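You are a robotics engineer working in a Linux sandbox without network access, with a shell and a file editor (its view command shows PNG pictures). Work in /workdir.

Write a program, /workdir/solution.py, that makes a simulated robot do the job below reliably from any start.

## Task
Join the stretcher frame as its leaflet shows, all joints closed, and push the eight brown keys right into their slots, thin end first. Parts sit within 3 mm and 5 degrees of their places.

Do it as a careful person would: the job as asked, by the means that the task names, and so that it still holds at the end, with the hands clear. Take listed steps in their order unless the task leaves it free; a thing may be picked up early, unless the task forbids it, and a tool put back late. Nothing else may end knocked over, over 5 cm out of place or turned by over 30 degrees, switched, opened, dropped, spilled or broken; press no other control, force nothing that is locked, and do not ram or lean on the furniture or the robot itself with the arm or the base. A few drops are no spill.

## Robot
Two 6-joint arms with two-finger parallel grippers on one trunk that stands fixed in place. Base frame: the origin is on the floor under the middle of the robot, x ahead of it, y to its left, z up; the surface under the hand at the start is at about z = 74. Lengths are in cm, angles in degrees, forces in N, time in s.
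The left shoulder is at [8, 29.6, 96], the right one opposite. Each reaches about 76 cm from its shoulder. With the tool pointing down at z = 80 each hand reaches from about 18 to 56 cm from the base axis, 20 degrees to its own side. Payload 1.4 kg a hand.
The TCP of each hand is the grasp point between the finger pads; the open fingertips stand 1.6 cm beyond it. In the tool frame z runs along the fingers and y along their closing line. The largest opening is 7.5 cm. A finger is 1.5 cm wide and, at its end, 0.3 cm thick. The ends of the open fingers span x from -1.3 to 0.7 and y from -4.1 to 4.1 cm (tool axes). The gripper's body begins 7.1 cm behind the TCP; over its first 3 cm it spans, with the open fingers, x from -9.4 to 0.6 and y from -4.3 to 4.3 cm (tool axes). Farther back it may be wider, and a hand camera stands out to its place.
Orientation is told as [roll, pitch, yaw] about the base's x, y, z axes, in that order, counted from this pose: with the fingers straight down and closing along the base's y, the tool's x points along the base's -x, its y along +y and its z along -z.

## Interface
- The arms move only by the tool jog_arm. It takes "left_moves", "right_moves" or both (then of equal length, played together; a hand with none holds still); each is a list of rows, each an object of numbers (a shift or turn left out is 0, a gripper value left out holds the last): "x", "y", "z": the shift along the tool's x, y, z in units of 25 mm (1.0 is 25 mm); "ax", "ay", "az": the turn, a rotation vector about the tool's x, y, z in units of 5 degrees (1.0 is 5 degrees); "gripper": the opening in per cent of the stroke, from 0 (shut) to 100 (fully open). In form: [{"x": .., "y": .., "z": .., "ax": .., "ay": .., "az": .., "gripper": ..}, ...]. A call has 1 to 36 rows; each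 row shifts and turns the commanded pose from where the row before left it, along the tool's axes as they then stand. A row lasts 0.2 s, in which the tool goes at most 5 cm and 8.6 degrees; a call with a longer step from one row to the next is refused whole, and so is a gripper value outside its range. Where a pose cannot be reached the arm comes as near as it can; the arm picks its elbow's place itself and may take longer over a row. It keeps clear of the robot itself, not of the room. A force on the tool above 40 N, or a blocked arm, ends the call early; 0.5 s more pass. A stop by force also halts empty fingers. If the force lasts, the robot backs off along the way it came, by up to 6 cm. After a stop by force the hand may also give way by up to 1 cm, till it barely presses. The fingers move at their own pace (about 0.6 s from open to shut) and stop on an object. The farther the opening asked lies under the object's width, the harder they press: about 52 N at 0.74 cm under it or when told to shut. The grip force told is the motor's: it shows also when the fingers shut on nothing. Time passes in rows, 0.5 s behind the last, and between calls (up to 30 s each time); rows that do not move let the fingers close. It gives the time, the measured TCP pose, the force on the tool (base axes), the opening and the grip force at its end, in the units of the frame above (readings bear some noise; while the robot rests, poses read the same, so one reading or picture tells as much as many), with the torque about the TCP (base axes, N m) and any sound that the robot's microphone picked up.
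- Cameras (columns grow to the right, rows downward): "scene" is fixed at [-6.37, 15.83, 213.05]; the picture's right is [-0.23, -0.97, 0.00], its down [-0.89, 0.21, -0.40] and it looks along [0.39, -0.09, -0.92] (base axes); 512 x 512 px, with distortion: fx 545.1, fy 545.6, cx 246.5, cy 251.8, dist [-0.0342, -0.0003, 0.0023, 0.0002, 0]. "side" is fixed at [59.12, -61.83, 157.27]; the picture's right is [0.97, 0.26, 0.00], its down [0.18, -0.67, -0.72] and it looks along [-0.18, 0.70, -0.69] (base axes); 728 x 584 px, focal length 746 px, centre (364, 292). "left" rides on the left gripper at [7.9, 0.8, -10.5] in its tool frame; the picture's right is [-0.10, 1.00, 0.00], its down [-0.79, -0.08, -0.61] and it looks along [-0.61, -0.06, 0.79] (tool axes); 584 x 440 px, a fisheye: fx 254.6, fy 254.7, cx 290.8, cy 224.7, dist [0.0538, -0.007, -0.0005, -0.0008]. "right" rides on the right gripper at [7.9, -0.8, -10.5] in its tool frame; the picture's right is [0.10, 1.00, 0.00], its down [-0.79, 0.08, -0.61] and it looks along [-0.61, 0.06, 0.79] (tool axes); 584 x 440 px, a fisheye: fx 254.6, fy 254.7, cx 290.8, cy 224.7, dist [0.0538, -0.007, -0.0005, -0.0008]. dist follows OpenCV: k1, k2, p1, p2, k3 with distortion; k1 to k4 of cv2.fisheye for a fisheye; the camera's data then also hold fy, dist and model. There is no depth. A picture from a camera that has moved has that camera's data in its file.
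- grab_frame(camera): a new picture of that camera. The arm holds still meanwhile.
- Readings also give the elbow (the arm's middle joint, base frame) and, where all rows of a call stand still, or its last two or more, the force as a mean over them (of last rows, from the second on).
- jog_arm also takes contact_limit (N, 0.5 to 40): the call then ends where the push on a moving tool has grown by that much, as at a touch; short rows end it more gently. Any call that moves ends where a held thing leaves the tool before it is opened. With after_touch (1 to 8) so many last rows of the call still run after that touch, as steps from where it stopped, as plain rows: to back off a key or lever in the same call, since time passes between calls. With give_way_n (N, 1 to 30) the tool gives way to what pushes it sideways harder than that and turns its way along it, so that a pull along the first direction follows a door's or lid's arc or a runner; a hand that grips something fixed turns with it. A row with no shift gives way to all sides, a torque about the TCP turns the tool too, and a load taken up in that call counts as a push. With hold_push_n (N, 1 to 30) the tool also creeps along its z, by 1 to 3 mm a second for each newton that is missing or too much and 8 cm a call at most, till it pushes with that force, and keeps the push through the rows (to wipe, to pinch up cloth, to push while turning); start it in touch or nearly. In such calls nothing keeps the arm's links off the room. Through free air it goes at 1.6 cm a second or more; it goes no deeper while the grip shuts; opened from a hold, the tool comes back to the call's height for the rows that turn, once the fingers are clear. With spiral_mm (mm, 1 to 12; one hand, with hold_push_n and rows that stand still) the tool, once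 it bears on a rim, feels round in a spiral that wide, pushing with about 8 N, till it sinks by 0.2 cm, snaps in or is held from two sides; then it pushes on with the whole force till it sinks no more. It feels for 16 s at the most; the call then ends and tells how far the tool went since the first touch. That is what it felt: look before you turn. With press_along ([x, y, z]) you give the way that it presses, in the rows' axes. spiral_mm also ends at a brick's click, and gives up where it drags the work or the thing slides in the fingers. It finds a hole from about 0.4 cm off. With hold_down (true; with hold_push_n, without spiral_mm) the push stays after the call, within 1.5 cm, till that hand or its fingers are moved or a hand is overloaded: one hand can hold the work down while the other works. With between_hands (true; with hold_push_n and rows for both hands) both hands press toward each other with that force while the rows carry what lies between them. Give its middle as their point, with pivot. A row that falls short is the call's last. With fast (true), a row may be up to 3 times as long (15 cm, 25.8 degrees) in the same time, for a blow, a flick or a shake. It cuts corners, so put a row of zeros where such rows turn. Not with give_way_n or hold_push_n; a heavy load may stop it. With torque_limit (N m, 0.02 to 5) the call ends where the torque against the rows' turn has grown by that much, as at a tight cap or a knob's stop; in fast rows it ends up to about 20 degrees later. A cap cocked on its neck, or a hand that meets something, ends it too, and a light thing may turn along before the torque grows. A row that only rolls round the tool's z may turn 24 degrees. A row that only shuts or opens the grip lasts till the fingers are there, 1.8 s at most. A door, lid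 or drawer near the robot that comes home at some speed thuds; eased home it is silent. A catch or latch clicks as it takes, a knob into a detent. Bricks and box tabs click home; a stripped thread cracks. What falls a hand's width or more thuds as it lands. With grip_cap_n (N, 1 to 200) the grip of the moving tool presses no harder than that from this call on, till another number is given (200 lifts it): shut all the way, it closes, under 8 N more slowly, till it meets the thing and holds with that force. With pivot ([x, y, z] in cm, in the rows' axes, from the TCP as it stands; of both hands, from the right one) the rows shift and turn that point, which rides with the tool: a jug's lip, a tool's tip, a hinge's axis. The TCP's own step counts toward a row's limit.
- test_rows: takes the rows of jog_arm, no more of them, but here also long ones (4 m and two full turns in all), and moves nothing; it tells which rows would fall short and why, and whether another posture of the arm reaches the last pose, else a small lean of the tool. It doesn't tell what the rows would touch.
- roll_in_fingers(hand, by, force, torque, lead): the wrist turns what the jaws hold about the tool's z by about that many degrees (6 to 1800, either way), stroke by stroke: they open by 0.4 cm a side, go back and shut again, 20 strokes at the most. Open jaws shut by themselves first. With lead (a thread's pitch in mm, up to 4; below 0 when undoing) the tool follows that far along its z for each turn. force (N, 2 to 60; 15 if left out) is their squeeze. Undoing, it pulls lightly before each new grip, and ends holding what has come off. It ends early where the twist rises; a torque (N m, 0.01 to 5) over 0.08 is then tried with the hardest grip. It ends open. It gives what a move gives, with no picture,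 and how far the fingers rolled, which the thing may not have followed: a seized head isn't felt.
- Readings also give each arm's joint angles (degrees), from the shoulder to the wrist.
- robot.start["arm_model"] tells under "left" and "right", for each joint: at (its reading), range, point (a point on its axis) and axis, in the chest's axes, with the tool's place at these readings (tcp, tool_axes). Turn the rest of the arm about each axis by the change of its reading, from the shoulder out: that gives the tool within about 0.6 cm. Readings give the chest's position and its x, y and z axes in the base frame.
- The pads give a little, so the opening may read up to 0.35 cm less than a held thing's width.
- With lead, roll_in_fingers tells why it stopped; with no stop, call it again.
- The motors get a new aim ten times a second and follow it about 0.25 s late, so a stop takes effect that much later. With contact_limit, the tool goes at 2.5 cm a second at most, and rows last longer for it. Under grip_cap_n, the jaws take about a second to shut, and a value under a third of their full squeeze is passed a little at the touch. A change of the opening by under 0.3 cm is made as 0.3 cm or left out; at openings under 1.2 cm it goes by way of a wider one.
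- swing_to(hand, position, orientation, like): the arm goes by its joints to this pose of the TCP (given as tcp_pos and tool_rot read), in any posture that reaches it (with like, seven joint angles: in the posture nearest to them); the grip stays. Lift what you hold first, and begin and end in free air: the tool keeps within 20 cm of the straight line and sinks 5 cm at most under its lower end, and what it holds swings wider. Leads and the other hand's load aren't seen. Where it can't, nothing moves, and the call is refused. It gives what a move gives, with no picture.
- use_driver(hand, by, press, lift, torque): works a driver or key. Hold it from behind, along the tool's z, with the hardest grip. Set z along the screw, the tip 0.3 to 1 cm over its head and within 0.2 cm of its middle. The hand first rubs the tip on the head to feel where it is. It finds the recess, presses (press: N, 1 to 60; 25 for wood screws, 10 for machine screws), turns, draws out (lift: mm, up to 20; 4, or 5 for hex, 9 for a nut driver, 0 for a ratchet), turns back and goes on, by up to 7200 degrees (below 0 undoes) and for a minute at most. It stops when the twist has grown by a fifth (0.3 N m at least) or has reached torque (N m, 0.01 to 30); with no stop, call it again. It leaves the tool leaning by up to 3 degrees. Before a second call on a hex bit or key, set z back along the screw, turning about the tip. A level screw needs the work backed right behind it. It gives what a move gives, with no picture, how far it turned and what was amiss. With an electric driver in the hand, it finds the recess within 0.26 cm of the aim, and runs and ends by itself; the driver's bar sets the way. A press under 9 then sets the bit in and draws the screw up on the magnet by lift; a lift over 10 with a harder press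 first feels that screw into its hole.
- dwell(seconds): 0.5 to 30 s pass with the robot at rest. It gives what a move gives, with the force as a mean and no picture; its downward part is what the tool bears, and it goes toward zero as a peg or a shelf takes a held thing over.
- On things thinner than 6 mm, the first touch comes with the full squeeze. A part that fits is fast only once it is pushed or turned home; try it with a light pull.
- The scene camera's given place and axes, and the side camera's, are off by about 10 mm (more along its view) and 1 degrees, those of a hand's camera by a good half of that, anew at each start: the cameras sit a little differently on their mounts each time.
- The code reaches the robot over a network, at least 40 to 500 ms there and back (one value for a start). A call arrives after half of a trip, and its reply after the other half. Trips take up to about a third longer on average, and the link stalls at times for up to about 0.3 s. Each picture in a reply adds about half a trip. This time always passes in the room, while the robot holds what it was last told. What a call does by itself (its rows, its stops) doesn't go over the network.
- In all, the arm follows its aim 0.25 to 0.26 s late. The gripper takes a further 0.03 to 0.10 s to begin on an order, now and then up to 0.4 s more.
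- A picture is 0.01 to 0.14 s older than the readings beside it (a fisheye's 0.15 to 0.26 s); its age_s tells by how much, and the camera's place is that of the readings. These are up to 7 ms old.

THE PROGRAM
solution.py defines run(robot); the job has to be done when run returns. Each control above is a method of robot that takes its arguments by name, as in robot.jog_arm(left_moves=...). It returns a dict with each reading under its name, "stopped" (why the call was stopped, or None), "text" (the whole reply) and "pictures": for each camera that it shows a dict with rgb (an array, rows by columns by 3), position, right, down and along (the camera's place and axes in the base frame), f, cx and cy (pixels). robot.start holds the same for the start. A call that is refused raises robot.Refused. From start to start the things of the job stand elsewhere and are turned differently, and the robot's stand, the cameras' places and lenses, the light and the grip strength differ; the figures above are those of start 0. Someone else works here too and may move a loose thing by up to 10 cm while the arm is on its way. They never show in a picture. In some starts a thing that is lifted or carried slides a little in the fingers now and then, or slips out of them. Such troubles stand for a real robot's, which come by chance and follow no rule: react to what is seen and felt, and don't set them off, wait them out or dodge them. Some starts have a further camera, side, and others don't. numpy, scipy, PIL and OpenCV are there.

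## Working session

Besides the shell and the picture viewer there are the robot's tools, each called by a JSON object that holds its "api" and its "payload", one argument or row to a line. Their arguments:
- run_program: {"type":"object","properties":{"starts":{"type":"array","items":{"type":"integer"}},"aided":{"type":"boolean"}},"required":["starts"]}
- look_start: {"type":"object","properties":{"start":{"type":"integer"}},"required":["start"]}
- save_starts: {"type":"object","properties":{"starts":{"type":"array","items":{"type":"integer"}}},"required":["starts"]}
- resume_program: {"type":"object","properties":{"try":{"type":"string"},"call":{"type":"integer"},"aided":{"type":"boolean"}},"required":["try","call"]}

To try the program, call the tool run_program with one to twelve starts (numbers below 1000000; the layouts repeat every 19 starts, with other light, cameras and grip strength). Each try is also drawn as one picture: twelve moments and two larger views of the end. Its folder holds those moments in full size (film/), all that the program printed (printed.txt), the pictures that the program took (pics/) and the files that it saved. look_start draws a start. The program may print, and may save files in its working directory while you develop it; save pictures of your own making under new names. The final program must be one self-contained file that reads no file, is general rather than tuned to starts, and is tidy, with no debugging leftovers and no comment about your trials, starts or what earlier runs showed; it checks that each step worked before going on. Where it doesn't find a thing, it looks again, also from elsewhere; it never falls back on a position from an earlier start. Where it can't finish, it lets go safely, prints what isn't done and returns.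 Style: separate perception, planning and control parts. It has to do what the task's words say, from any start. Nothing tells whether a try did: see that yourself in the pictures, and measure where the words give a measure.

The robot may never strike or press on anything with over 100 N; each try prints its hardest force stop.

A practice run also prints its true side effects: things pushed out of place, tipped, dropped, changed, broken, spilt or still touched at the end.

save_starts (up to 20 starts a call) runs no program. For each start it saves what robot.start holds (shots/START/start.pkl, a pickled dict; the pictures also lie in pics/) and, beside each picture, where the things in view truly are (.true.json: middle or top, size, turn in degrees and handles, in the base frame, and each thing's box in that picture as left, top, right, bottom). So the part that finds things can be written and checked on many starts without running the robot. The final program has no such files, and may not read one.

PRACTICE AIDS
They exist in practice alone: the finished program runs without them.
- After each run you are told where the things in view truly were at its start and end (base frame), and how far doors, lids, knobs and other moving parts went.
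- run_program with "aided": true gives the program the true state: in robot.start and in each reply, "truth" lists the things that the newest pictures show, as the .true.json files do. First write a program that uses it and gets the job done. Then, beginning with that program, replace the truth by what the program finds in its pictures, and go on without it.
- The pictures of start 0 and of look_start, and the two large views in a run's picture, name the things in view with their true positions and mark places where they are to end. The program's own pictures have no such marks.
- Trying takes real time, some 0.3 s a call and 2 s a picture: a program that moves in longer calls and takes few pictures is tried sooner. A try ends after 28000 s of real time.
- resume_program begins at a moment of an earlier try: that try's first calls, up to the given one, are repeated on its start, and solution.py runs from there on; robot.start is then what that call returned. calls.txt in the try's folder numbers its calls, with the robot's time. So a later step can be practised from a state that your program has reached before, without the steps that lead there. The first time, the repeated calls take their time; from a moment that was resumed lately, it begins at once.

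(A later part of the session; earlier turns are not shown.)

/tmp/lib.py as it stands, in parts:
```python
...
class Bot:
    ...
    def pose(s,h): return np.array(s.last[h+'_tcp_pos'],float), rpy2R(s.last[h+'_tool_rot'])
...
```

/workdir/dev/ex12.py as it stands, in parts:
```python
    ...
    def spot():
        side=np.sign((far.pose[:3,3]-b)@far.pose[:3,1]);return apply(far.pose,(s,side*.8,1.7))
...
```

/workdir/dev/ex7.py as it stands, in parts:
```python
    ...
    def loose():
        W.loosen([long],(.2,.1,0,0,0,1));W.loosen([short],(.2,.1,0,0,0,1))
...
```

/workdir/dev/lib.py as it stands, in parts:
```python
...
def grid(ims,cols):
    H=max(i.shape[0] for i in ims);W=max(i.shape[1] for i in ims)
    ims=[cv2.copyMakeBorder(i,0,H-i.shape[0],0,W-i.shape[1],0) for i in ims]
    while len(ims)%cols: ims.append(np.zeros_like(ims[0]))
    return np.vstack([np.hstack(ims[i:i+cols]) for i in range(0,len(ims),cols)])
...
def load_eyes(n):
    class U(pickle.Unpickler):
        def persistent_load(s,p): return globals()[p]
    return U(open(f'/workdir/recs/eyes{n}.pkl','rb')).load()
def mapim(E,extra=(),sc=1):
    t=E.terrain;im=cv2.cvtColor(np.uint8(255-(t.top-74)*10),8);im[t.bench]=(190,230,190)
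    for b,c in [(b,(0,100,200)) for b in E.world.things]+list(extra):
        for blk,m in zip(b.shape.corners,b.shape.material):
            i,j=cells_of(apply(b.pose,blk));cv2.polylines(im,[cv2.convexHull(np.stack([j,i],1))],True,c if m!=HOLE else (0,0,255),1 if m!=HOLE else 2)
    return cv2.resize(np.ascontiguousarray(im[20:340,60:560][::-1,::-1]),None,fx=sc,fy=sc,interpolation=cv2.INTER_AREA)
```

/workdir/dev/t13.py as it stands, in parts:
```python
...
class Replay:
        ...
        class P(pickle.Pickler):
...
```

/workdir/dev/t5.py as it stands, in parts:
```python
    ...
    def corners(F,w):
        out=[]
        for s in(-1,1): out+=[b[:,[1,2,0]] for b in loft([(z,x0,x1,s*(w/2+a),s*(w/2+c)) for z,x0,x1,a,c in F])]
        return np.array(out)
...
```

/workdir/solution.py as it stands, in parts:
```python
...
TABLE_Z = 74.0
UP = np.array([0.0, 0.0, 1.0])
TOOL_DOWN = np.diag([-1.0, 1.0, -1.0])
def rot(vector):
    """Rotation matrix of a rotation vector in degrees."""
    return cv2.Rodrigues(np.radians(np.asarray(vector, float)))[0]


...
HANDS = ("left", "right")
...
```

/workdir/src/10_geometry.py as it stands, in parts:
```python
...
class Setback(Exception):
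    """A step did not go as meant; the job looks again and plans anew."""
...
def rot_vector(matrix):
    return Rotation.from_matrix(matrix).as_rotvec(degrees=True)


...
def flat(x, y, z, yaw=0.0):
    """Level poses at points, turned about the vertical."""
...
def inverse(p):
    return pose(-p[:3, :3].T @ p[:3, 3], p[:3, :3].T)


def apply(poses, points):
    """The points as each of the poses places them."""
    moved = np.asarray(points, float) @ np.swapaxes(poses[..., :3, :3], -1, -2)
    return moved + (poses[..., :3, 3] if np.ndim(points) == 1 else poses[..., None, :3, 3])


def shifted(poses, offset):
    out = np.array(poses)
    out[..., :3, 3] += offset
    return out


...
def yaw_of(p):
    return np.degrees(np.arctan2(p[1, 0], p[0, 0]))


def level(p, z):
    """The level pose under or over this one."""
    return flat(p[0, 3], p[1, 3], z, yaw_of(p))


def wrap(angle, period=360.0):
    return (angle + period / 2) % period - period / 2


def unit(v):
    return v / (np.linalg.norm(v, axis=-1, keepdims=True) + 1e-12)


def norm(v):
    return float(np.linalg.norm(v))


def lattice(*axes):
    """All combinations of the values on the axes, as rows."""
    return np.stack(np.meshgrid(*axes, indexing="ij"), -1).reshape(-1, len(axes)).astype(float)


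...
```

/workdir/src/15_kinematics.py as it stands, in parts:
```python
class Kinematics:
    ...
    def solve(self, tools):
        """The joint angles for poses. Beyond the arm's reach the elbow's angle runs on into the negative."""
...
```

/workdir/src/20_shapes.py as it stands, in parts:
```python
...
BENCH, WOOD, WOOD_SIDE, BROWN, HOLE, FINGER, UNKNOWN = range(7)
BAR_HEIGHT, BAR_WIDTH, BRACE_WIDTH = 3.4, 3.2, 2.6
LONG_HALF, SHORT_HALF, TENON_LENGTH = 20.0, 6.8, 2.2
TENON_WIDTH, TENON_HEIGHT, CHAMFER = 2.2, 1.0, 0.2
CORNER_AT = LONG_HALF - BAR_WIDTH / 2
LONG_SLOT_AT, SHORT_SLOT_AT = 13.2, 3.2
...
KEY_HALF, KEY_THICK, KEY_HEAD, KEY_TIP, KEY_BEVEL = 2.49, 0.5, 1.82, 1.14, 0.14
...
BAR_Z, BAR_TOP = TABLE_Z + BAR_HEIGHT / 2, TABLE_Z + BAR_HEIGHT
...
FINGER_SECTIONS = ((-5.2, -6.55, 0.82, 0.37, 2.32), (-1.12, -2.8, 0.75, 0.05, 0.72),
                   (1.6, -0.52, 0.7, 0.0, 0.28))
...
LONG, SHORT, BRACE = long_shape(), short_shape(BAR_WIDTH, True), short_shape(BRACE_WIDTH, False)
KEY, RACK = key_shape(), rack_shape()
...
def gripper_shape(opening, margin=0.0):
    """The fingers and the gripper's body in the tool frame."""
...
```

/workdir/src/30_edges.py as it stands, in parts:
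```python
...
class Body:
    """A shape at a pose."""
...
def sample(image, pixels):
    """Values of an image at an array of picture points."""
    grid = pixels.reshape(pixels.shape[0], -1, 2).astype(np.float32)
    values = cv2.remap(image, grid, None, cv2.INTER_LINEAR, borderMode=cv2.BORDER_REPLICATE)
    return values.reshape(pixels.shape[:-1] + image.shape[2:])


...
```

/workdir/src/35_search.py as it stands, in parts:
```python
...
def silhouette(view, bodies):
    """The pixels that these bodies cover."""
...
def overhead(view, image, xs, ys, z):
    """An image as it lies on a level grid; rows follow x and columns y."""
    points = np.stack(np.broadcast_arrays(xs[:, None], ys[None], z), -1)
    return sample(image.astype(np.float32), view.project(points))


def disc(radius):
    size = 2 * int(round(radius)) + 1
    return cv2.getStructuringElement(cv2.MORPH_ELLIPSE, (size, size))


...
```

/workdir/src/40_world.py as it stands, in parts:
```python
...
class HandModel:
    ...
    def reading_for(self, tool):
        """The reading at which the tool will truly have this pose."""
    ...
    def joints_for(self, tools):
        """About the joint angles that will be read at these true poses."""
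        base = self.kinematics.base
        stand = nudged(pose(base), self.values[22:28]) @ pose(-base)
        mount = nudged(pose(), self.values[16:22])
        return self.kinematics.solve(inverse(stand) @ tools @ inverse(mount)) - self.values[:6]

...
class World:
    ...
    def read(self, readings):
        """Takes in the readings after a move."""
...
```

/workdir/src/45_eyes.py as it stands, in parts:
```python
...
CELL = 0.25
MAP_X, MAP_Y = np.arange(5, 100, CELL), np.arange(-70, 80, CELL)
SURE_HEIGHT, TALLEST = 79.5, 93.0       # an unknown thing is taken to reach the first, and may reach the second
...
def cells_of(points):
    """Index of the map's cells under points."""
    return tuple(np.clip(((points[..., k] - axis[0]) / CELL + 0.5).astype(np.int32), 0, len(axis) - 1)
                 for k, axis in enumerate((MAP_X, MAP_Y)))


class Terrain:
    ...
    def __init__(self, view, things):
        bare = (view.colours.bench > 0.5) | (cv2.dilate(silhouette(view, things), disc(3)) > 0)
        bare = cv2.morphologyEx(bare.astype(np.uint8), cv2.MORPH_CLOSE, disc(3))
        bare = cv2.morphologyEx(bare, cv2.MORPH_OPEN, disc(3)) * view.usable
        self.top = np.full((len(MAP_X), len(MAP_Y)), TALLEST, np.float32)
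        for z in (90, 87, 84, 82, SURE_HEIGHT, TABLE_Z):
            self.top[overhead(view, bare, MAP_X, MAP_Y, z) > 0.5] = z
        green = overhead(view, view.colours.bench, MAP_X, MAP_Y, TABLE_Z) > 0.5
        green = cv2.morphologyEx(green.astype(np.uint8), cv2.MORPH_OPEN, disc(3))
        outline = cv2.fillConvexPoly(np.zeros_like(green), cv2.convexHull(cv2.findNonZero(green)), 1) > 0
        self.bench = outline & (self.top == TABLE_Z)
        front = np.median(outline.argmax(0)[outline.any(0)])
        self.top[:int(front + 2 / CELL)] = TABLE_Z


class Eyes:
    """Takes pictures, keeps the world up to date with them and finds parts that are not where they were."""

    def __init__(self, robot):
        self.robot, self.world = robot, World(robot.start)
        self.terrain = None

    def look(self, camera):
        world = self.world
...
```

View /workdir/pics/m.png

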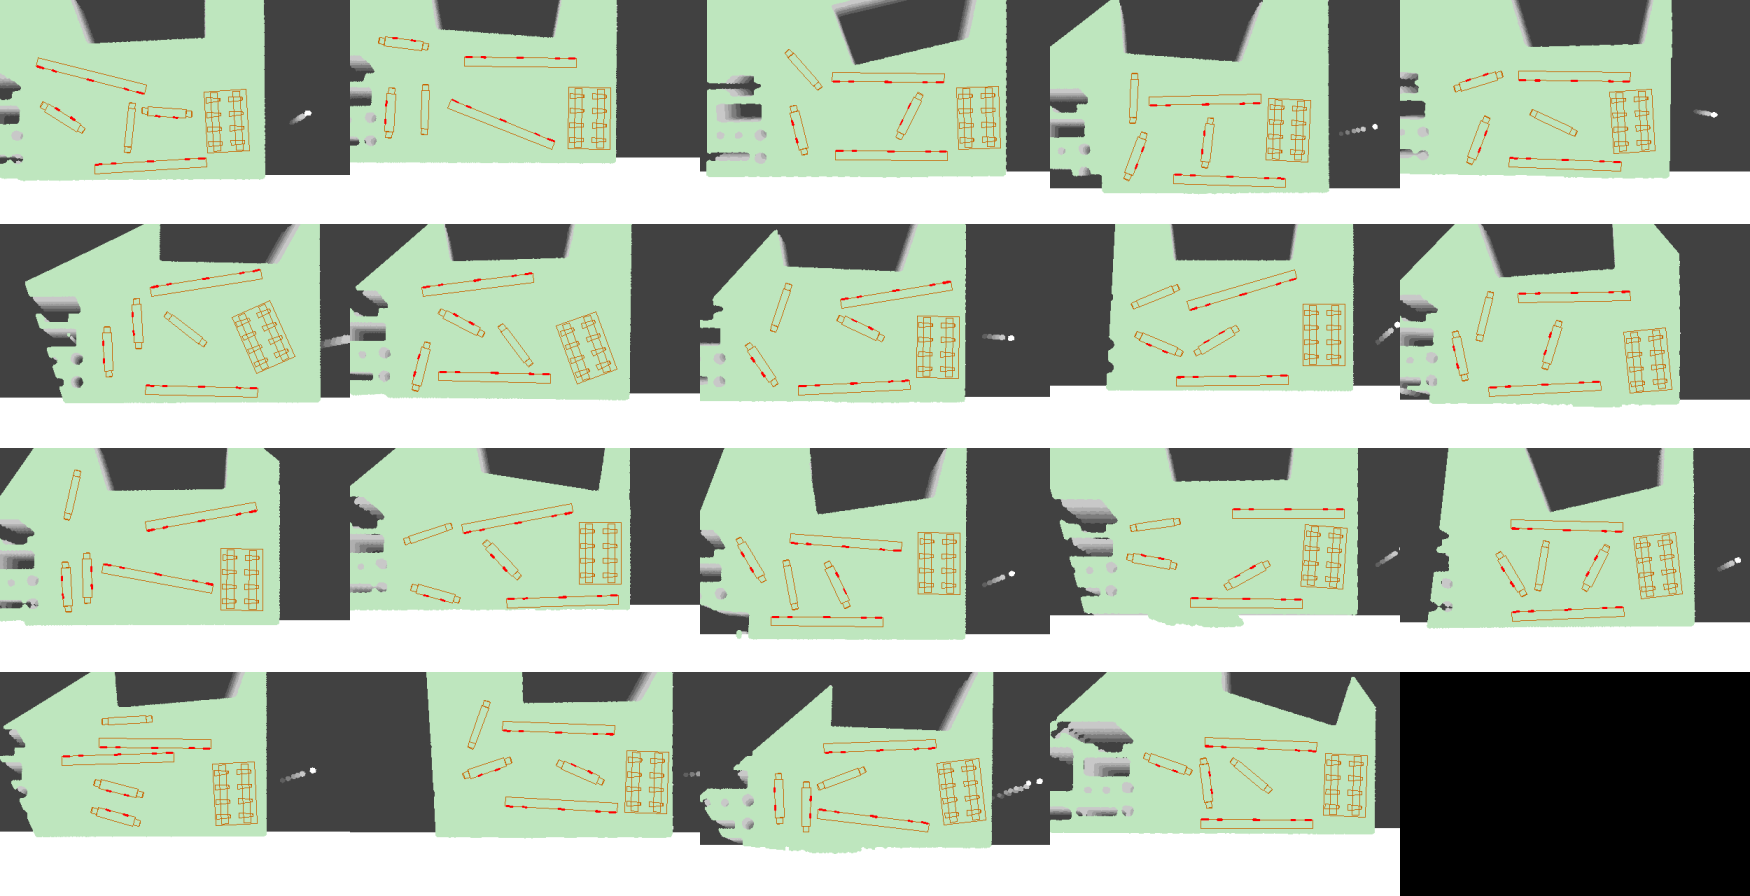

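```bash
cd /workdir && python3 - <<'EOF'
s=open('src/45_eyes.py').read()
i=s.index("        green = overhead(view");j=s.index("class Eyes")
s=s[:i]+'''        green = overhead(view, view.colours.bench, MAP_X, MAP_Y, TABLE_Z) > 0.5
        green = cv2.morphologyEx(green.astype(np.uint8), cv2.MORPH_OPEN, disc(2))
        columns = green.sum(0) * CELL > 15
        ys, starts = MAP_Y[columns], MAP_X[green.argmax(0)[columns]]
        lines = lattice(np.arange(10, 45, 0.2), np.linspace(-0.06, 0.06, 25))
        votes = np.exp(-((lines[:, :1] + lines[:, 1:] * ys - starts) / 0.3) ** 2).sum(1)
        front, slope = lines[votes.argmax()]
        inward = MAP_X[:, None] - front - slope * MAP_Y
        self.bench = (self.top == TABLE_Z) & (inward > 0) & (MAP_Y > ys.min()) & (MAP_Y < ys.max())
        self.top[inward < 1.5] = TABLE_Z


'''+s[j:]
open('src/45_eyes.py','w').write(s)
EOF
git mv src/50_arm.py src/70_arm.py 2>/dev/null || mv src/50_arm.py src/70_arm.py
cat > src/50_holds.py <<'EOF'
# ======================================================================================
# Planning: the frame's layout and the ways to take hold of its parts
# ======================================================================================

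FRAME_DEPTH = BAR_WIDTH + 2 * SHORT_HALF        # from the stamped bar's middle to the other long bar's
STAGING_GAP = TENON_LENGTH + 0.6                # how far from home a part is laid down before it is slid in
LEAST_WAIT = FRAME_DEPTH + 2 * STAGING_GAP      # where the other long bar leaves just enough room for that
KEY_HOME, KEY_ENTRY, KEY_READY = 2.4, 1.6, -1.2     # depths of a key's tip in its slot
KEY_SPAN = BAR_WIDTH + 2 * KEY_HALF - KEY_HOME
KEY_SLANT = 7.0                                 # the second key of a corner passes the first at this angle

# Homes in the stamped bar's frame; the slots of the short bars face inward.
SHORT_HOMES = [flat(side * CORNER_AT, FRAME_DEPTH / 2, 0, side * 90) for side in (1, -1)]
BRACE_HOMES = [flat(0, FRAME_DEPTH / 2, 0, yaw) for yaw in (90, -90)]
CLOSING_HOME = flat(0, FRAME_DEPTH, 0, 180)

Hold = namedtuple("Hold", "tool opening cost skew")
Zone = namedtuple("Zone", "pose half")


class Holds:
    """A family of tool poses in a part's frame, as arrays."""

    def __init__(self, holds):
        self.holds = holds
        self.tools, self.openings, self.costs, self.skews = (np.array(column) for column in zip(*holds))

    def __getitem__(self, index):
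        return self.holds[index]


def tool_at(tip, flip, pitch, skew):
    """The tool with its fingertips about a point: pitched about its closing line, then skewed about the part's x."""
    matrix = rot((skew, 0, 0)) @ rot((0, pitch, 0)) @ rot((0, 0, flip)) @ TOOL_DOWN
    return pose(tip - matrix @ (0.1, 0, 1.6), matrix)


def tip_drop(pitch, skew, opening):
    """How far the fingertips' lowest corner lies under their middle."""
    return 0.6 * abs(np.sin(np.radians(pitch))) + (opening / 2 + 0.3) * abs(np.sin(np.radians(skew)))


def bar_hold(width, at, flip, pitch, skew):
    """A skewed hold bears on the far top edge and low on the near face; the bar then rolls flat against the pads."""
    sine, cosine = np.sin(np.radians(abs(skew))), np.cos(np.radians(skew))
    opening = width * cosine + 2.7 * sine + (1.2 if skew else 1.6)
    height = 0.5 + tip_drop(pitch, skew, opening) - BAR_HEIGHT / 2
    aside = np.sign(skew) * (1.35 * sine - (height + 1.0) * sine) / cosine + np.sign(skew) * 0.0
    cost = 0.08 * abs(at) + (pitch / 30) ** 2 + (skew / 12) ** 2
    return Hold(tool_at(np.array([at, aside, height]), flip, pitch, skew), opening, cost, skew)


def key_hold(flip, pitch, skew):
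    """Keys are held by the head, with the fingertips hardly under their lower face."""
    tip = np.array([-2.0, 0, tip_drop(pitch, 0, 0) - 0.18])
    return Hold(tool_at(tip, flip, pitch, skew), 3.2, (pitch / 9) ** 2 + (skew / 12) ** 2, skew)


@functools.cache
def holds_for(shape):
    """The upright holds on a part, and all holds: those once for each skew, in the same order."""
    if shape is KEY:
        holds = [key_hold(flip, pitch, skew) for skew in (0, 8, -8, 16, -16, 23, -23)
                 for flip in (0, 180) for pitch in (0, 7, -7, 14, -14)]
    else:
        places = (0, 3, -3, 4.5, -4.5) if shape is LONG else (0, 1.5, -1.5, 5, -5)
        holds = [bar_hold(2 * shape.corners[0, :, 1].max(), at, flip, pitch, skew)
                 for skew in (0, 8, -8, 15, -15, 21, -21) for at in places for flip in (0, 180)
                 for pitch in (0, 12, -12, 24, -24, 35, -35, 45, -45)]
    return Holds([hold for hold in holds if not hold.skew]), Holds(holds)


@functools.cache
def hooks_for(shape):
    """Shut fingers laid over a bar's far top edge, or a tenon's, to draw it nearer."""
    edges = [(at, shape.corners[0, :, 1].max(), BAR_HEIGHT / 2, flip) for flip in (0, 180)
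             for at in ((0, 6, -6, 12, -12, 18, -18) if shape is LONG else (0, 5.5, -5.5))]
    if shape is not LONG:
        edges += [(at, TENON_WIDTH / 2, TENON_HEIGHT / 2, flip) for at, flip in ((8.3, 0), (-8.3, 180))]
    hooks = []
    for (at, half, top, flip), side, lean, pitch in itertools.product(edges, (1, -1), range(30, 63, 4),
                                                                      (0, 15, -15, 30, -30)):
        tool = tool_at(np.array([at, side * half, top]), flip, pitch, side * lean)
        tool = tool @ pose((0, 0.45 * np.sign(tool[2, 1]), 1.0))
        hooks.append(Hold(tool, 0.0, (lean / 30) ** 2 + (pitch / 30) ** 2, side * lean))
    return Holds(hooks)


@functools.cache
def squeezes_for(corner):
    """Jaws across a key that is home and its bar, in the key's frame; corner is the side of a key to keep clear of."""
    holds = []
    for flip, pitch, skew in itertools.product((90, -90), (0, 12, -12, 22, -22), (0, 7, -7, 13, -13)):
        turn = flat(0, 0, 0, 90)
        tool = turn @ tool_at(np.zeros(3), flip - 90, pitch, skew)
        aside = -corner * (0.25 if tool[1, 0] * corner > 0 else 0.5)
        inner = -KEY_SPAN / 2 * tool[2, 1] * np.sign(tool[0, 1])
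        tool = shifted(tool, (KEY_SPAN / 2 - KEY_HALF, aside, tip_drop(pitch, 0, 0) - 0.55 - inner))
        holds.append(Hold(tool, 7.5, (pitch / 15) ** 2 + (skew / 7) ** 2, skew))
    return Holds(holds)


class Slot:
    """A key slot. corner is the side, in the key's frame, on which the corner's first key stands (0: it is the first)."""

    def __init__(self, bar, at):
        self.bar, self.at = bar, at
        self.corner = np.sign(at) if bar.shape is SHORT else 0

    def key_at(self, depth, slanted=False):
        """The pose of a key whose tip is this deep in the slot."""
        tip = flat(self.at, BAR_WIDTH / 2 - depth, 0, -90 + slanted * self.corner * KEY_SLANT)
        return self.bar.pose @ tip @ pose((-KEY_HALF, 0, 0))

    def tip_of(self, key):
        """Where a key's tip is: its depth, and how far it is to the side and above."""
        return apply(inverse(self.key_at(0)) @ key.pose, (KEY_HALF, 0, 0)) - (KEY_HALF, 0, 0)

    def holds(self, key):
        depth, aside, above = self.tip_of(key)
        return 0.3 < depth < KEY_HOME + 0.7 and abs(aside) < 0.7 and abs(above) < 0.6


def slots_of(longs, shorts):
    """The eight slots in the leaflet's order."""
    return ([Slot(bar, side * LONG_SLOT_AT) for bar in longs for side in (1, -1)]
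            + [Slot(bar, side * SHORT_SLOT_AT) for bar in shorts for side in (1, -1)])


@functools.cache
def footprint(shape):
    """Points that cover a part's underside."""
    points = []
    for block in shape.corners[shape.material != HOLE]:
        (x0, y0, z), (x1, y1, _) = block.min(0), block.max(0)
        points.append(lattice(np.linspace(x0, x1, int((x1 - x0) / 1.3) + 2), (y0, 0, y1), [z]))
    return np.vstack(points)


def zones_at(shape, where, margin=0.3):
    """The areas that must be free to lay a bar down at this pose: its own, and that of the fingers."""
    return [Zone(where, shape.half[:2] + margin), Zone(where, np.array([5.5, 3.6]) + margin)]


def within(points, zones):
    """For each row of points, whether any of them lies in a zone."""
    hit = np.zeros(points.shape[:-2], bool)
    for zone in zones:
        hit |= (np.abs(apply(inverse(zone.pose), points)[..., :2]) < zone.half).all(-1).any(-1)
    return hit


EOF
cat > src/55_space.py <<'EOF'
# ======================================================================================
# Planning: room for the hand, and paths through it
# ======================================================================================

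LEAST_MARGIN = 2.0      # to the joints' limits, in a plan
BLOCKED = 8.0           # the cost of moving a part out of the way first
LOW_LIFT = 1.3          # how high a part is carried over the bare bench


def hand_outline():
    """Points on the shut hand, and the side to which each one goes as the fingers open."""
    rows = []
    depths, *columns = np.array(FINGER_SECTIONS).T
    for z, side in itertools.product((1.6, 0.9, 0.1, -1.1, -2.5, -3.8, -5.2), (1, -1)):
        x0, x1, inner, outer = (np.interp(z, depths, column) for column in columns)
        rows += [(x, side * outer, z, side) for x in np.linspace(x0, x1, int((x1 - x0) / 1.3) + 2)]
    body = lattice((-9.8, -6.2, -2.6, 1), (-4.7, -1.6, 1.6, 4.7), [-6.8], [0])
    wrist = lattice((-11, -4.5, 2), (-6, 0, 6), (-13, -21), [0])
    camera = lattice((6, 10.5), (-3, 0, 3), (-8.3, -14), [0])
    rows = np.vstack([rows, body, wrist, camera])
    return rows[:, :3], rows[:, 3:] * (0, 0.5, 0)


HAND_POINTS, HAND_SPREAD = hand_outline()


def hand_at(tools, openings):
    """Points on the hand at each pose."""
    local = HAND_POINTS + np.asarray(openings)[..., None, None] * HAND_SPREAD
    return local @ np.swapaxes(tools[..., :3, :3], -1, -2) + tools[..., None, :3, 3]


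def in_reach(hand, tools):
    """The poses, drawn toward the arm's base as far as its elbow needs."""
    inward = unit((hand.kinematics.base - tools[..., :3, 3]) * (1, 1, 0))
    for _ in range(12):
        tools = shifted(tools, 0.4 * inward * (hand.joints_for(tools)[..., 2:3] < 39))
    return tools


class Space:
    """Height maps of what is in the way: hard for what stays, soft for what may be there, loose for the parts."""

    def __init__(self, terrain, loose=(), fixed=()):
        self.bench, self.things = terrain.bench, list(loose)
        self.soft = cv2.dilate(terrain.top, disc(2))
        self.hard = np.minimum(self.soft, SURE_HEIGHT)
        self.loose = np.full_like(self.hard, TABLE_Z)
        self.labels = np.zeros(self.hard.shape, np.int32)
        for thing in fixed:
            self.draw(self.hard, thing, 0)
        for index, thing in enumerate(loose):
            self.draw(self.loose, thing, 1 << index)

    def draw(self, heights, thing, label):
        margin = 0 if thing.shape is RACK else 0.25
        for block in apply(thing.pose, thing.shape.corners[thing.shape.material != HOLE]):
            hull = cv2.convexHull(np.stack(cells_of(block)[::-1], 1))
            mask = cv2.fillConvexPoly(np.zeros(heights.shape, np.uint8), hull, 1)
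            mask = cv2.polylines(mask, [hull], True, 1, 2 if margin else 1) > 0
            heights[mask] = np.maximum(heights[mask], block[:, 2].max() + margin)
            self.labels[mask] |= label

    def rate(self, hand, tools, openings, least=LEAST_MARGIN):
        """The cost of having the tool at each pose, and the loose things that it would touch, as bits."""
        margins = np.minimum(hand.margins(tools), hand.margins(shifted(tools, 3 * UP)) + 1)
        cost, touched = np.full(margins.shape, np.inf), np.zeros(margins.shape, np.int32)
        ok = margins >= least
        points = hand_at(tools[ok], np.broadcast_to(openings, margins.shape)[ok])
        cells, z = cells_of(points), points[..., 2]
        touched[ok] = np.bitwise_or.reduce(np.where(z < self.loose[cells], self.labels[cells], 0), -1)
        doubtful = (z < self.soft[cells]).mean(-1)
        cost[ok] = np.where((z < self.hard[cells]).any(-1), np.inf,
                            2 * (doubtful > 0) + 20 * doubtful + (np.maximum(10 - margins[ok], 0) / 6) ** 2)
        return cost + BLOCKED * (touched != 0), touched

    def rate_holds(self, hand, poses, holds):
        """Like rate, for each of the holds on a part at each of the poses."""
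        cost, touched = self.rate(hand, poses[..., None, :, :] @ holds.tools, holds.openings)
        return cost + holds.costs, touched

    def free_holds(self, hand, poses, holds):
        """The cost of the holds that touch nothing at these poses."""
        cost, touched = self.rate_holds(hand, poses, holds)
        return np.where(touched, np.inf, cost)

    def named(self, bits):
        return [thing for index, thing in enumerate(self.things) if bits >> index & 1]

    def room(self):
        """The distance from each cell to the nearest thing."""
        free = np.maximum(self.hard, self.loose) <= TABLE_Z
        return cv2.distanceTransform(free.astype(np.uint8), cv2.DIST_L2, 5) * CELL

    def rise(self, points, clearance, heights=None):
        """How far each row of points must rise to clear what lies under it."""
        cells = cells_of(points)
        under = np.maximum(self.hard, self.loose)[cells] if heights is None else heights[cells]
        return (under + clearance - points[..., 2]).max(-1)

    def travel(self, hand, target, opening):
        """Poses for the empty hand on its way to the target, by its joints and over everything."""
        start, end = hand.joints, hand.kinematics.solve(hand.reading_for(target))
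        count = int(max(np.abs(end - start).max() / 8, norm(target[:3, 3] - hand.tool[:3, 3]) / 3)) + 2
        tools = np.array([hand.tool_at(joints) for joints in np.linspace(start, end, count)])
        points = hand_at(tools, max(opening, hand.opening))
        way = np.r_[0, np.cumsum(np.linalg.norm(np.diff(tools[:, :3, 3], axis=0), axis=1))]
        doubt = np.minimum(self.rise(points, 1.0, self.soft), np.minimum(way, way[-1] - way))
        lifts = maximum_filter1d(np.maximum(self.rise(points, 1.5), 0), 3)
        return list(in_reach(hand, shifted(tools, np.maximum(lifts, doubt)[:, None] * UP))) + [target]

    def carry(self, hand, thing, goal):
        """Poses for the hand that take the thing in it to right above a goal, or None if there is no way."""
        to_tool, start = inverse(thing.grip), thing.pose
        base = hand.kinematics.base
        first, last = hand.joints, hand.joints_for(goal @ to_tool)
        expected = (last - first)[0] * hand.kinematics.axes[0, 2] - (last - first)[5]
        turn = expected + wrap(yaw_of(goal) - yaw_of(start) - expected)
        tilt = rot_vector(level(start, 0)[:3, :3].T @ start[:3, :3])
        ends = np.array([start[:2, 3], goal[:2, 3]])
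        vias = [ends.mean(0)] + list(base[:2] + lattice((30, 36, 42), (-18, -12, -6, 0, 6)) * (1, np.sign(base[1])))
        options = []
        for via in vias:
            legs = np.linalg.norm(ends - via, axis=1)
            spin = abs(turn) / 6
            for share in (0, 1) if via is not vias[0] else (0,):
                marks = np.cumsum([0, legs[0] + spin * (1 - share) / 2, spin * share, legs[1] + spin * (1 - share) / 2])
                marks += np.arange(4) * 1e-3
                steps = np.linspace(0, marks[-1], int(marks[-1] / 1.5) + 2)
                x, y = (np.interp(steps, marks, (a, b, b, c)) for a, b, c in zip(ends[0], via, ends[1]))
                yaw = yaw_of(start) + turn * np.interp(steps, marks, (0, (1 - share) / 2, (1 + share) / 2, 1))
                tilts = Rotation.from_rotvec(np.outer(1 - steps / marks[-1], tilt), degrees=True).as_matrix()
                poses = flat(x, y, TABLE_Z, yaw)
                poses[:, :3, :3] = poses[:, :3, :3] @ tilts
                load = apply(poses, footprint(thing.shape))
                lifts = np.maximum(self.rise(load, LOW_LIFT), self.rise(hand_at(poses @ to_tool, hand.opening), 0.9))
                lifts = maximum_filter1d(lifts, 5)
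                lifts[0], lifts[-1] = (max(lift, p[2, 3] + 0.8 - TABLE_Z) for lift, p in zip(lifts[[0, -1]], (start, goal)))
                tools = shifted(poses, lifts[:, None] * UP) @ to_tool
                doubt = (self.rise(load + lifts[:, None, None] * UP, 0, self.soft) > 0).sum()
                if hand.margins(tools).min() >= 0 and np.abs(np.diff(hand.joints_for(tools), axis=0)).max() < 40:
                    options.append((marks[-1] + 2 * lifts.max() + 30 * doubt, list(tools)))
        return min(options, key=lambda option: option[0])[1] if options else None


EOF
cat > src/60_plan.py <<'EOF'
# ======================================================================================
# Planning: where to build, how to get each part there, and where to look from
# ======================================================================================

REGRASP = 3.0       # the cost of laying a part down and taking it again

Grasp = namedtuple("Grasp", "name hold cost blockers")
Pull = namedtuple("Pull", "name hold length result cost blockers")


def rest_height(shape):
    return TABLE_Z + shape.corners[0, :, 2].max()


class Route:
    """The cheapest way to get a part to one of some goals, by way of free spots; without goals, to any free spot.

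    A goal is a list of poses that the part passes in one hold; it is carried to the first of them.
    """

    def __init__(self, planner, thing, goals=(), clear=()):
        self.hands, self.thing, self.goals = planner.world.hands, thing, goals
        self.space = space = planner.space(thing)
        upright, self.holds = holds_for(thing.shape)
        self.spots, price = planner.spots(thing.shape, space, clear)
        places = np.array([space.free_holds(hand, self.spots, upright) for hand in self.hands.values()])
        self.goal_space = planner.space(*planner.joined, thing) if thing.shape is KEY else space
        final = np.full((len(HANDS), len(upright.costs)), np.inf)
        for goal in goals:
            final = np.minimum(final, [self.goal_space.free_holds(hand, np.array(goal), upright).max(0)
                                       for hand in self.hands.values()])
        self.to_go = price if not goals else np.full(len(price), np.inf)
        for _ in range(3):
            by_spot = (places + self.to_go[:, None]).min(1, initial=np.inf)
            if goals:
                onward = np.minimum(final, by_spot)
                self.to_go = (places + onward[:, None]).min((0, 2)) + REGRASP + price
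        repeats = len(self.holds.costs) // len(upright.costs)
        may_finish = (self.holds.skews == 0) | (thing.shape is not KEY)
        self.onward = np.minimum(np.where(may_finish, np.tile(final, repeats), np.inf), np.tile(by_spot, repeats))
        self.to_go = self.to_go + 0.02 * np.linalg.norm(self.spots[:, :2, 3] - thing.pose[:2, 3], axis=1)

    def grasp(self, most_skew):
        """The best hold to begin with, or None if the part can't be taken where it lies."""
        options = []
        for (name, hand), onward in zip(self.hands.items(), self.onward):
            cost, touched = self.space.rate_holds(hand, self.thing.pose, self.holds)
            cost = np.where(np.abs(self.holds.skews) > most_skew, np.inf, cost + onward)
            best = cost.argmin()
            options.append(Grasp(name, self.holds[best], cost[best], self.space.named(touched[best])))
        best = min(options, key=lambda option: option.cost)
        return best if np.isfinite(best.cost) else None

    def destination(self, name, hold):
        """With the part in hand: where to take it, the path, and whether that is a goal."""
        hand, to_tool = self.hands[name], inverse(self.thing.grip)
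        options = []
        for goal in self.goals if self.thing.shape is not KEY or not hold.skew else ():
            cost, touched = self.goal_space.rate(hand, np.array(goal) @ to_tool, hold.opening, 0.0)
            options.append((np.inf if touched.any() else cost.max(), goal[0], True))
        cost, touched = self.space.rate(hand, shifted(self.spots @ to_tool, 0.4 * UP), hold.opening, 1.0)
        cost = np.where(touched, np.inf, cost) + self.to_go
        options += [(cost[k], self.spots[k], False) for k in np.argsort(cost)[:12]]
        for cost, where, is_goal in sorted(options, key=lambda option: option[0]):
            path = self.space.carry(hand, self.thing, where) if np.isfinite(cost) else None
            if path:
                return where, path, is_goal
        raise Setback("no way to carry the part on")


class Planner:
    """Chooses the frame's site, holds, pulls and viewpoints from what is believed."""

    def __init__(self, eyes):
        self.eyes, self.world = eyes, eyes.world
        self.site = None        # the stamped bar's pose in the finished frame
        self.wait = LEAST_WAIT  # how far from it the other long bar waits
        self.joined = []        # the parts that are in the frame, which stay
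        self.viewed = []

    def space(self, *without):
        things = [thing for thing in self.world.things if thing not in without]
        fixed = [thing for thing in things if thing in self.joined or thing.shape is RACK]
        return Space(self.eyes.terrain, [thing for thing in things if thing not in fixed], fixed)

    def choose_site(self):
        """Finds the place on the bare bench at which the hands do all the joining and keying most easily."""
        space = Space(self.eyes.terrain, fixed=[self.world.rack])
        sites = flat(*lattice(np.arange(42, 64, 0.75), np.arange(-34, 35, 2), [BAR_Z], 90 + np.arange(-12, 13, 4)).T)
        around = lattice(np.linspace(-22.5, 22.5, 31), np.linspace(-4, LEAST_WAIT + 1.5, 18), [0])
        cells = cells_of(apply(sites, around))
        sites = sites[(space.bench[cells] & (space.hard[cells] <= TABLE_Z)).all(1)]
        if not len(sites):
            raise Setback("no room on the bench for the frame")
        longs = [Body(LONG, home) for home in (pose(), CLOSING_HOME)]
        shorts = [Body(SHORT, home) for home in SHORT_HOMES]
        tasks = [(bar.pose, holds_for(bar.shape)[0]) for bar in longs + shorts]
        for slot in slots_of(longs, shorts):
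            tasks += [(slot.key_at(KEY_ENTRY + 0.6), holds_for(KEY)[0]), (slot.key_at(KEY_HOME), squeezes_for(slot.corner))]
        cost = np.zeros(len(sites))
        for where, holds in tasks:
            each = [space.rate_holds(hand, sites @ where, holds)[0].min(1) for hand in self.world.hands.values()]
            cost += np.minimum(np.min(each, 0), 50)
        cost += 0.05 * np.abs(np.degrees(np.arctan2(sites[:, 1, 0], sites[:, 0, 0])) - 90)
        self.site, self.wait = sites[cost.argmin()], LEAST_WAIT
        while self.wait < LEAST_WAIT + 2:
            cells = cells_of(apply(self.site @ flat(0, self.wait + 1.0, 0), footprint(LONG)))
            if not (space.bench[cells] & (space.hard[cells] <= TABLE_Z)).all():
                break
            self.wait += 0.25
        return cost.min()

    def lanes(self):
        """The strips in which the three short pieces are laid down and slid home."""
        return [Zone(self.site @ flat(at, FRAME_DEPTH / 2 + STAGING_GAP, 0, 90), np.array([9.3, 3.9]))
                for at in (CORNER_AT, 0, -CORNER_AT)]

    def waiting_place(self):
        return self.site @ flat(0, self.wait, 0, 180)

    def spots(self, shape, space, clear):
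        """Free level poses for a part outside the zones to keep clear, and a price for each."""
        rows = lattice(CORNER_AT / 6 * np.arange(-22, 23), self.wait / 8 * np.arange(-4, 11),
                       [rest_height(shape) - BAR_Z], np.arange(0, 360, 30))
        spots = level(self.site, BAR_Z) @ flat(*rows.T)
        points = apply(spots, footprint(shape))
        cells = cells_of(points)
        room = space.room()[cells].min(1)
        wider = [Zone(zone.pose, zone.half + 0.25) for zone in clear]
        free = space.bench[cells].all(1) & (room > (1.8 if shape is KEY else 0.2)) & ~within(points, wider)
        price = 0.4 * np.maximum(3 - room, 0)
        if shape is not KEY:
            later = self.lanes() + zones_at(LONG, self.site, 0.55) + zones_at(LONG, self.waiting_place(), 0.55)
            price += 2.0 * sum(within(points, [zone]) for zone in later)
        return spots[free], price[free]

    def lying_in(self, zones, *without):
        """The loose parts that reach into these zones."""
        return [thing for thing in self.space(*without).things if within(apply(thing.pose, footprint(thing.shape)), zones)]

    def hold_for(self, poses, holds, *without):
        """The best hold that serves at all of these poses of a part."""
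        space, options = self.space(*without), []
        for name, hand in self.world.hands.items():
            cost, touched = space.rate_holds(hand, np.array(poses), holds)
            best = cost.max(0).argmin()
            bits = np.bitwise_or.reduce(touched[:, best])
            options.append(Grasp(name, holds[best], cost[:, best].max(), space.named(bits)))
        best = min(options, key=lambda option: option.cost)
        if not np.isfinite(best.cost):
            raise Setback("no hand reaches the part")
        return best

    def pull_for(self, bar, most_skew):
        """The best way to draw a bar that lies too far off toward an arm."""
        space, hooks, holds = self.space(bar), hooks_for(bar.shape), holds_for(bar.shape)[1]
        allowed = np.abs(holds.skews) <= most_skew
        places, sides = np.round(hooks.tools[:, :3, :] @ (0.1, 0, 0.6, 1), 1)[:, 0], np.sign(hooks.skews)
        options = []
        for name, hand in self.world.hands.items():
            side = np.sign((bar.pose[:3, 3] - hand.kinematics.base) @ bar.pose[:3, 1])
            cost, touched = space.rate_holds(hand, bar.pose @ pose((0, 0.3 * side, 0)), hooks)
            for at, length in itertools.product(np.unique(places), (2.5, 4.5, 7.0)):
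                best = np.where((places == at) & (sides == side), cost, np.inf).argmin()
                poses = [bar.pose @ drawn(bar.shape, at, -side * part) for part in np.linspace(0.5, length + 0.7, 5)]
                if not np.isfinite(cost[best]) or places[best] != at or abs(yaw_of(inverse(bar.pose) @ poses[-1])) > 30:
                    continue
                cells = cells_of(apply(np.array(poses), footprint(bar.shape)))
                if not space.bench[cells].all() or (space.hard[cells] > TABLE_Z).any():
                    continue
                result = bar.pose @ drawn(bar.shape, at, -side * length)
                after = min(min(space.rate_holds(other, result, holds)[0][allowed].min(),
                                14 - 0.3 * min(other.margins(result @ holds.tools[allowed]).max(), 0))
                            for other in self.world.hands.values())
                bits = touched[best] | np.bitwise_or.reduce(space.labels[cells], None)
                options.append(Pull(name, hooks[best], length, result,
                                    cost[best] + after + BLOCKED * (bits != 0), space.named(bits)))
        if not options:
            raise Setback("a part lies out of reach")
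        return min(options, key=lambda option: option.cost)

    def viewpoint(self, points, normal, names=HANDS, height=86.0):
        """The hand and pose from which to see these points of a face best, other than those used lately."""
        space, options = self.space(), []
        for name in names:
            hand = self.world.hands[name]
            tools = shifted(view_poses(), (*hand.kinematics.base[:2], height))
            cameras = tools @ hand.mount
            rays = points - cameras[:, None, :3, 3]
            pixels = hand.lens.pixels(rays @ cameras[:, :3, :3])
            fingers = Body(gripper_shape(7.5, 0.6), inverse(hand.mount), rides=True)
            clear = cv2.erode((hand.lens.usable & ~silhouette(hand.lens, [fingers]).astype(bool)).astype(np.uint8), disc(12))
            facing = np.maximum(-unit(rays) @ normal, 0)
            worth = (sample(clear, pixels) * facing ** 1.5 * 25 / np.maximum(np.linalg.norm(rays, axis=-1), 20)).mean(1)
            cost = space.rate(hand, tools, 7.5, 6.0)[0] + 50 * (space.rise(hand_at(tools, 7.5), 2.5) > 0)
            for used in self.viewed[-5:]:
                cost += 8 * np.exp(-np.linalg.norm(cameras[:, :3, 3] - used, axis=1) / 6)
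            score = worth - 0.03 * cost
            options.append((score.max(), name, tools[score.argmax()]))
        _, name, tool = max(options, key=lambda option: option[0])
        self.viewed.append((tool @ self.world.hands[name].mount)[:3, 3])
        return name, tool


def drawn(shape, at, length):
    """How a bar moves, in its own frame, when it is drawn sideways at this place: off its middle, it swings."""
    if at == 0:
        return pose((0, length, 0))
    arm = np.sign(at) * np.hypot(at, 0.95 * shape.half[0])
    return flat(at - arm, 0, 0, np.degrees(length / arm)) @ pose((arm - at, 0, 0))


@functools.cache
def view_poses():
    """Poses to look from, about an arm's base and at height 0."""
    rows = lattice(np.arange(24, 65, 6), np.arange(-70, 71, 10), (-90, -45, 0, 45, 90), (0, 20, 40))
    return np.array([flat(0, 0, 0, swing) @ pose((radius, 0, 0), rot((0, -lean, 0)) @ rot((0, 0, yaw)) @ TOOL_DOWN)
                     for radius, swing, yaw, lean in rows])


EOF
python3 - <<'EOF'
s=open('/workdir/src/50_holds.py').read()
s=s.replace("    aside = np.sign(skew) * (1.35 * sine - (height + 1.0) * sine) / cosine + np.sign(skew) * 0.0\n","    aside = (0.35 - height) * np.tan(np.radians(skew))\n")
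open('/workdir/src/50_holds.py','w').write(s)
EOF
export OMP_NUM_THREADS=1; (python3 dev/t13.py 19 20 21 22 23 24 25 26 27 28 > /tmp/a.txt 2>&1 & python3 dev/t13.py 29 30 31 32 33 34 35 36 37 > /tmp/b.txt 2>&1; wait); grep -c "| 14" /tmp/a.txt /tmp/b.txt
cat > dev/t20.py <<'EOF'
import os;os.environ['UPTO']='60'
from lib import *
ims=[]
for n in map(int,sys.argv[1:]):
    E=load_eyes(n);P=Planner(E);t=time.time();c=P.choose_site()
    print(n,'site',P.site[:2,3],round(yaw_of(P.site)),'wait',P.wait,'cost',round(c,1),f'{time.time()-t:.1f}s','edge',MAP_X[E.terrain.bench[:,360].argmax()],flush=True)
    ex=[(Body(LONG,P.site),(255,0,0)),(Body(LONG,P.waiting_place()),(255,150,150)),(Body(LONG,P.site@CLOSING_HOME),(255,0,0))]+[(Body(SHORT,P.site@h),(255,0,0)) for h in SHORT_HOMES]
    ims.append(mapim(E,ex,.7))
cv2.imwrite('/workdir/pics/m.png',grid(ims,5))
EOF
cd dev; python3 t20.py $(seq 19 37)
```

```text
/tmp/a.txt:10
/tmp/b.txt:9
19 site [50.25 26.  ] 90 wait 22.400000000000002 cost 0.0 5.3s edge 26.0
20 site [56.25 34.  ] 90 wait 22.400000000000002 cost 1.5 2.9s edge 32.0
21 site [51.  4.] 90 wait 22.400000000000002 cost 0.5 5.4s edge 27.0
22 site [45. 16.] 90 wait 22.400000000000002 cost 0.0 7.1s edge 21.0
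23 site [51.75 22.  ] 90 wait 22.400000000000002 cost 0.0 5.3s edge 27.25
24 site [50.25 14.  ] 90 wait 22.400000000000002 cost 2.7 2.2s edge 26.25
25 site [52.5 26. ] 90 wait 22.400000000000002 cost 0.0 3.7s edge 27.75
26 site [51. 28.] 90 wait 22.400000000000002 cost 0.0 5.7s edge 26.5
27 site [54.75  4.  ] 90 wait 22.400000000000002 cost 3.5 3.7s edge 30.5
28 site [50.25 26.  ] 90 wait 22.400000000000002 cost 0.0 6.4s edge 25.75
29 site [51. 24.] 90 wait 22.400000000000002 cost 0.0 5.7s edge 27.0
30 site [57. 30.] 90 wait 22.400000000000002 cost 4.6 3.1s edge 32.25
31 site [46.5 18. ] 90 wait 22.400000000000002 cost 0.0 7.0s edge 21.75
32 site [54.75  4.  ] 90 wait 22.400000000000002 cost 3.6 3.2s edge 30.75
33 site [50.25 24.  ] 90 wait 22.400000000000002 cost 0.0 5.3s edge 26.25
34 site [55.5 32. ] 90 wait 22.400000000000002 cost 2.4 3.1s edge 31.25
35 site [55.5 -4. ] 90 wait 22.400000000000002 cost 3.6 3.8s edge 31.0
36 site [52.5 26. ] 90 wait 22.650000000000002 cost 1.2 4.7s edge 27.5
37 site [57. -4.] 90 wait 22.400000000000002 cost 6.4 2.9s edge 32.5
```

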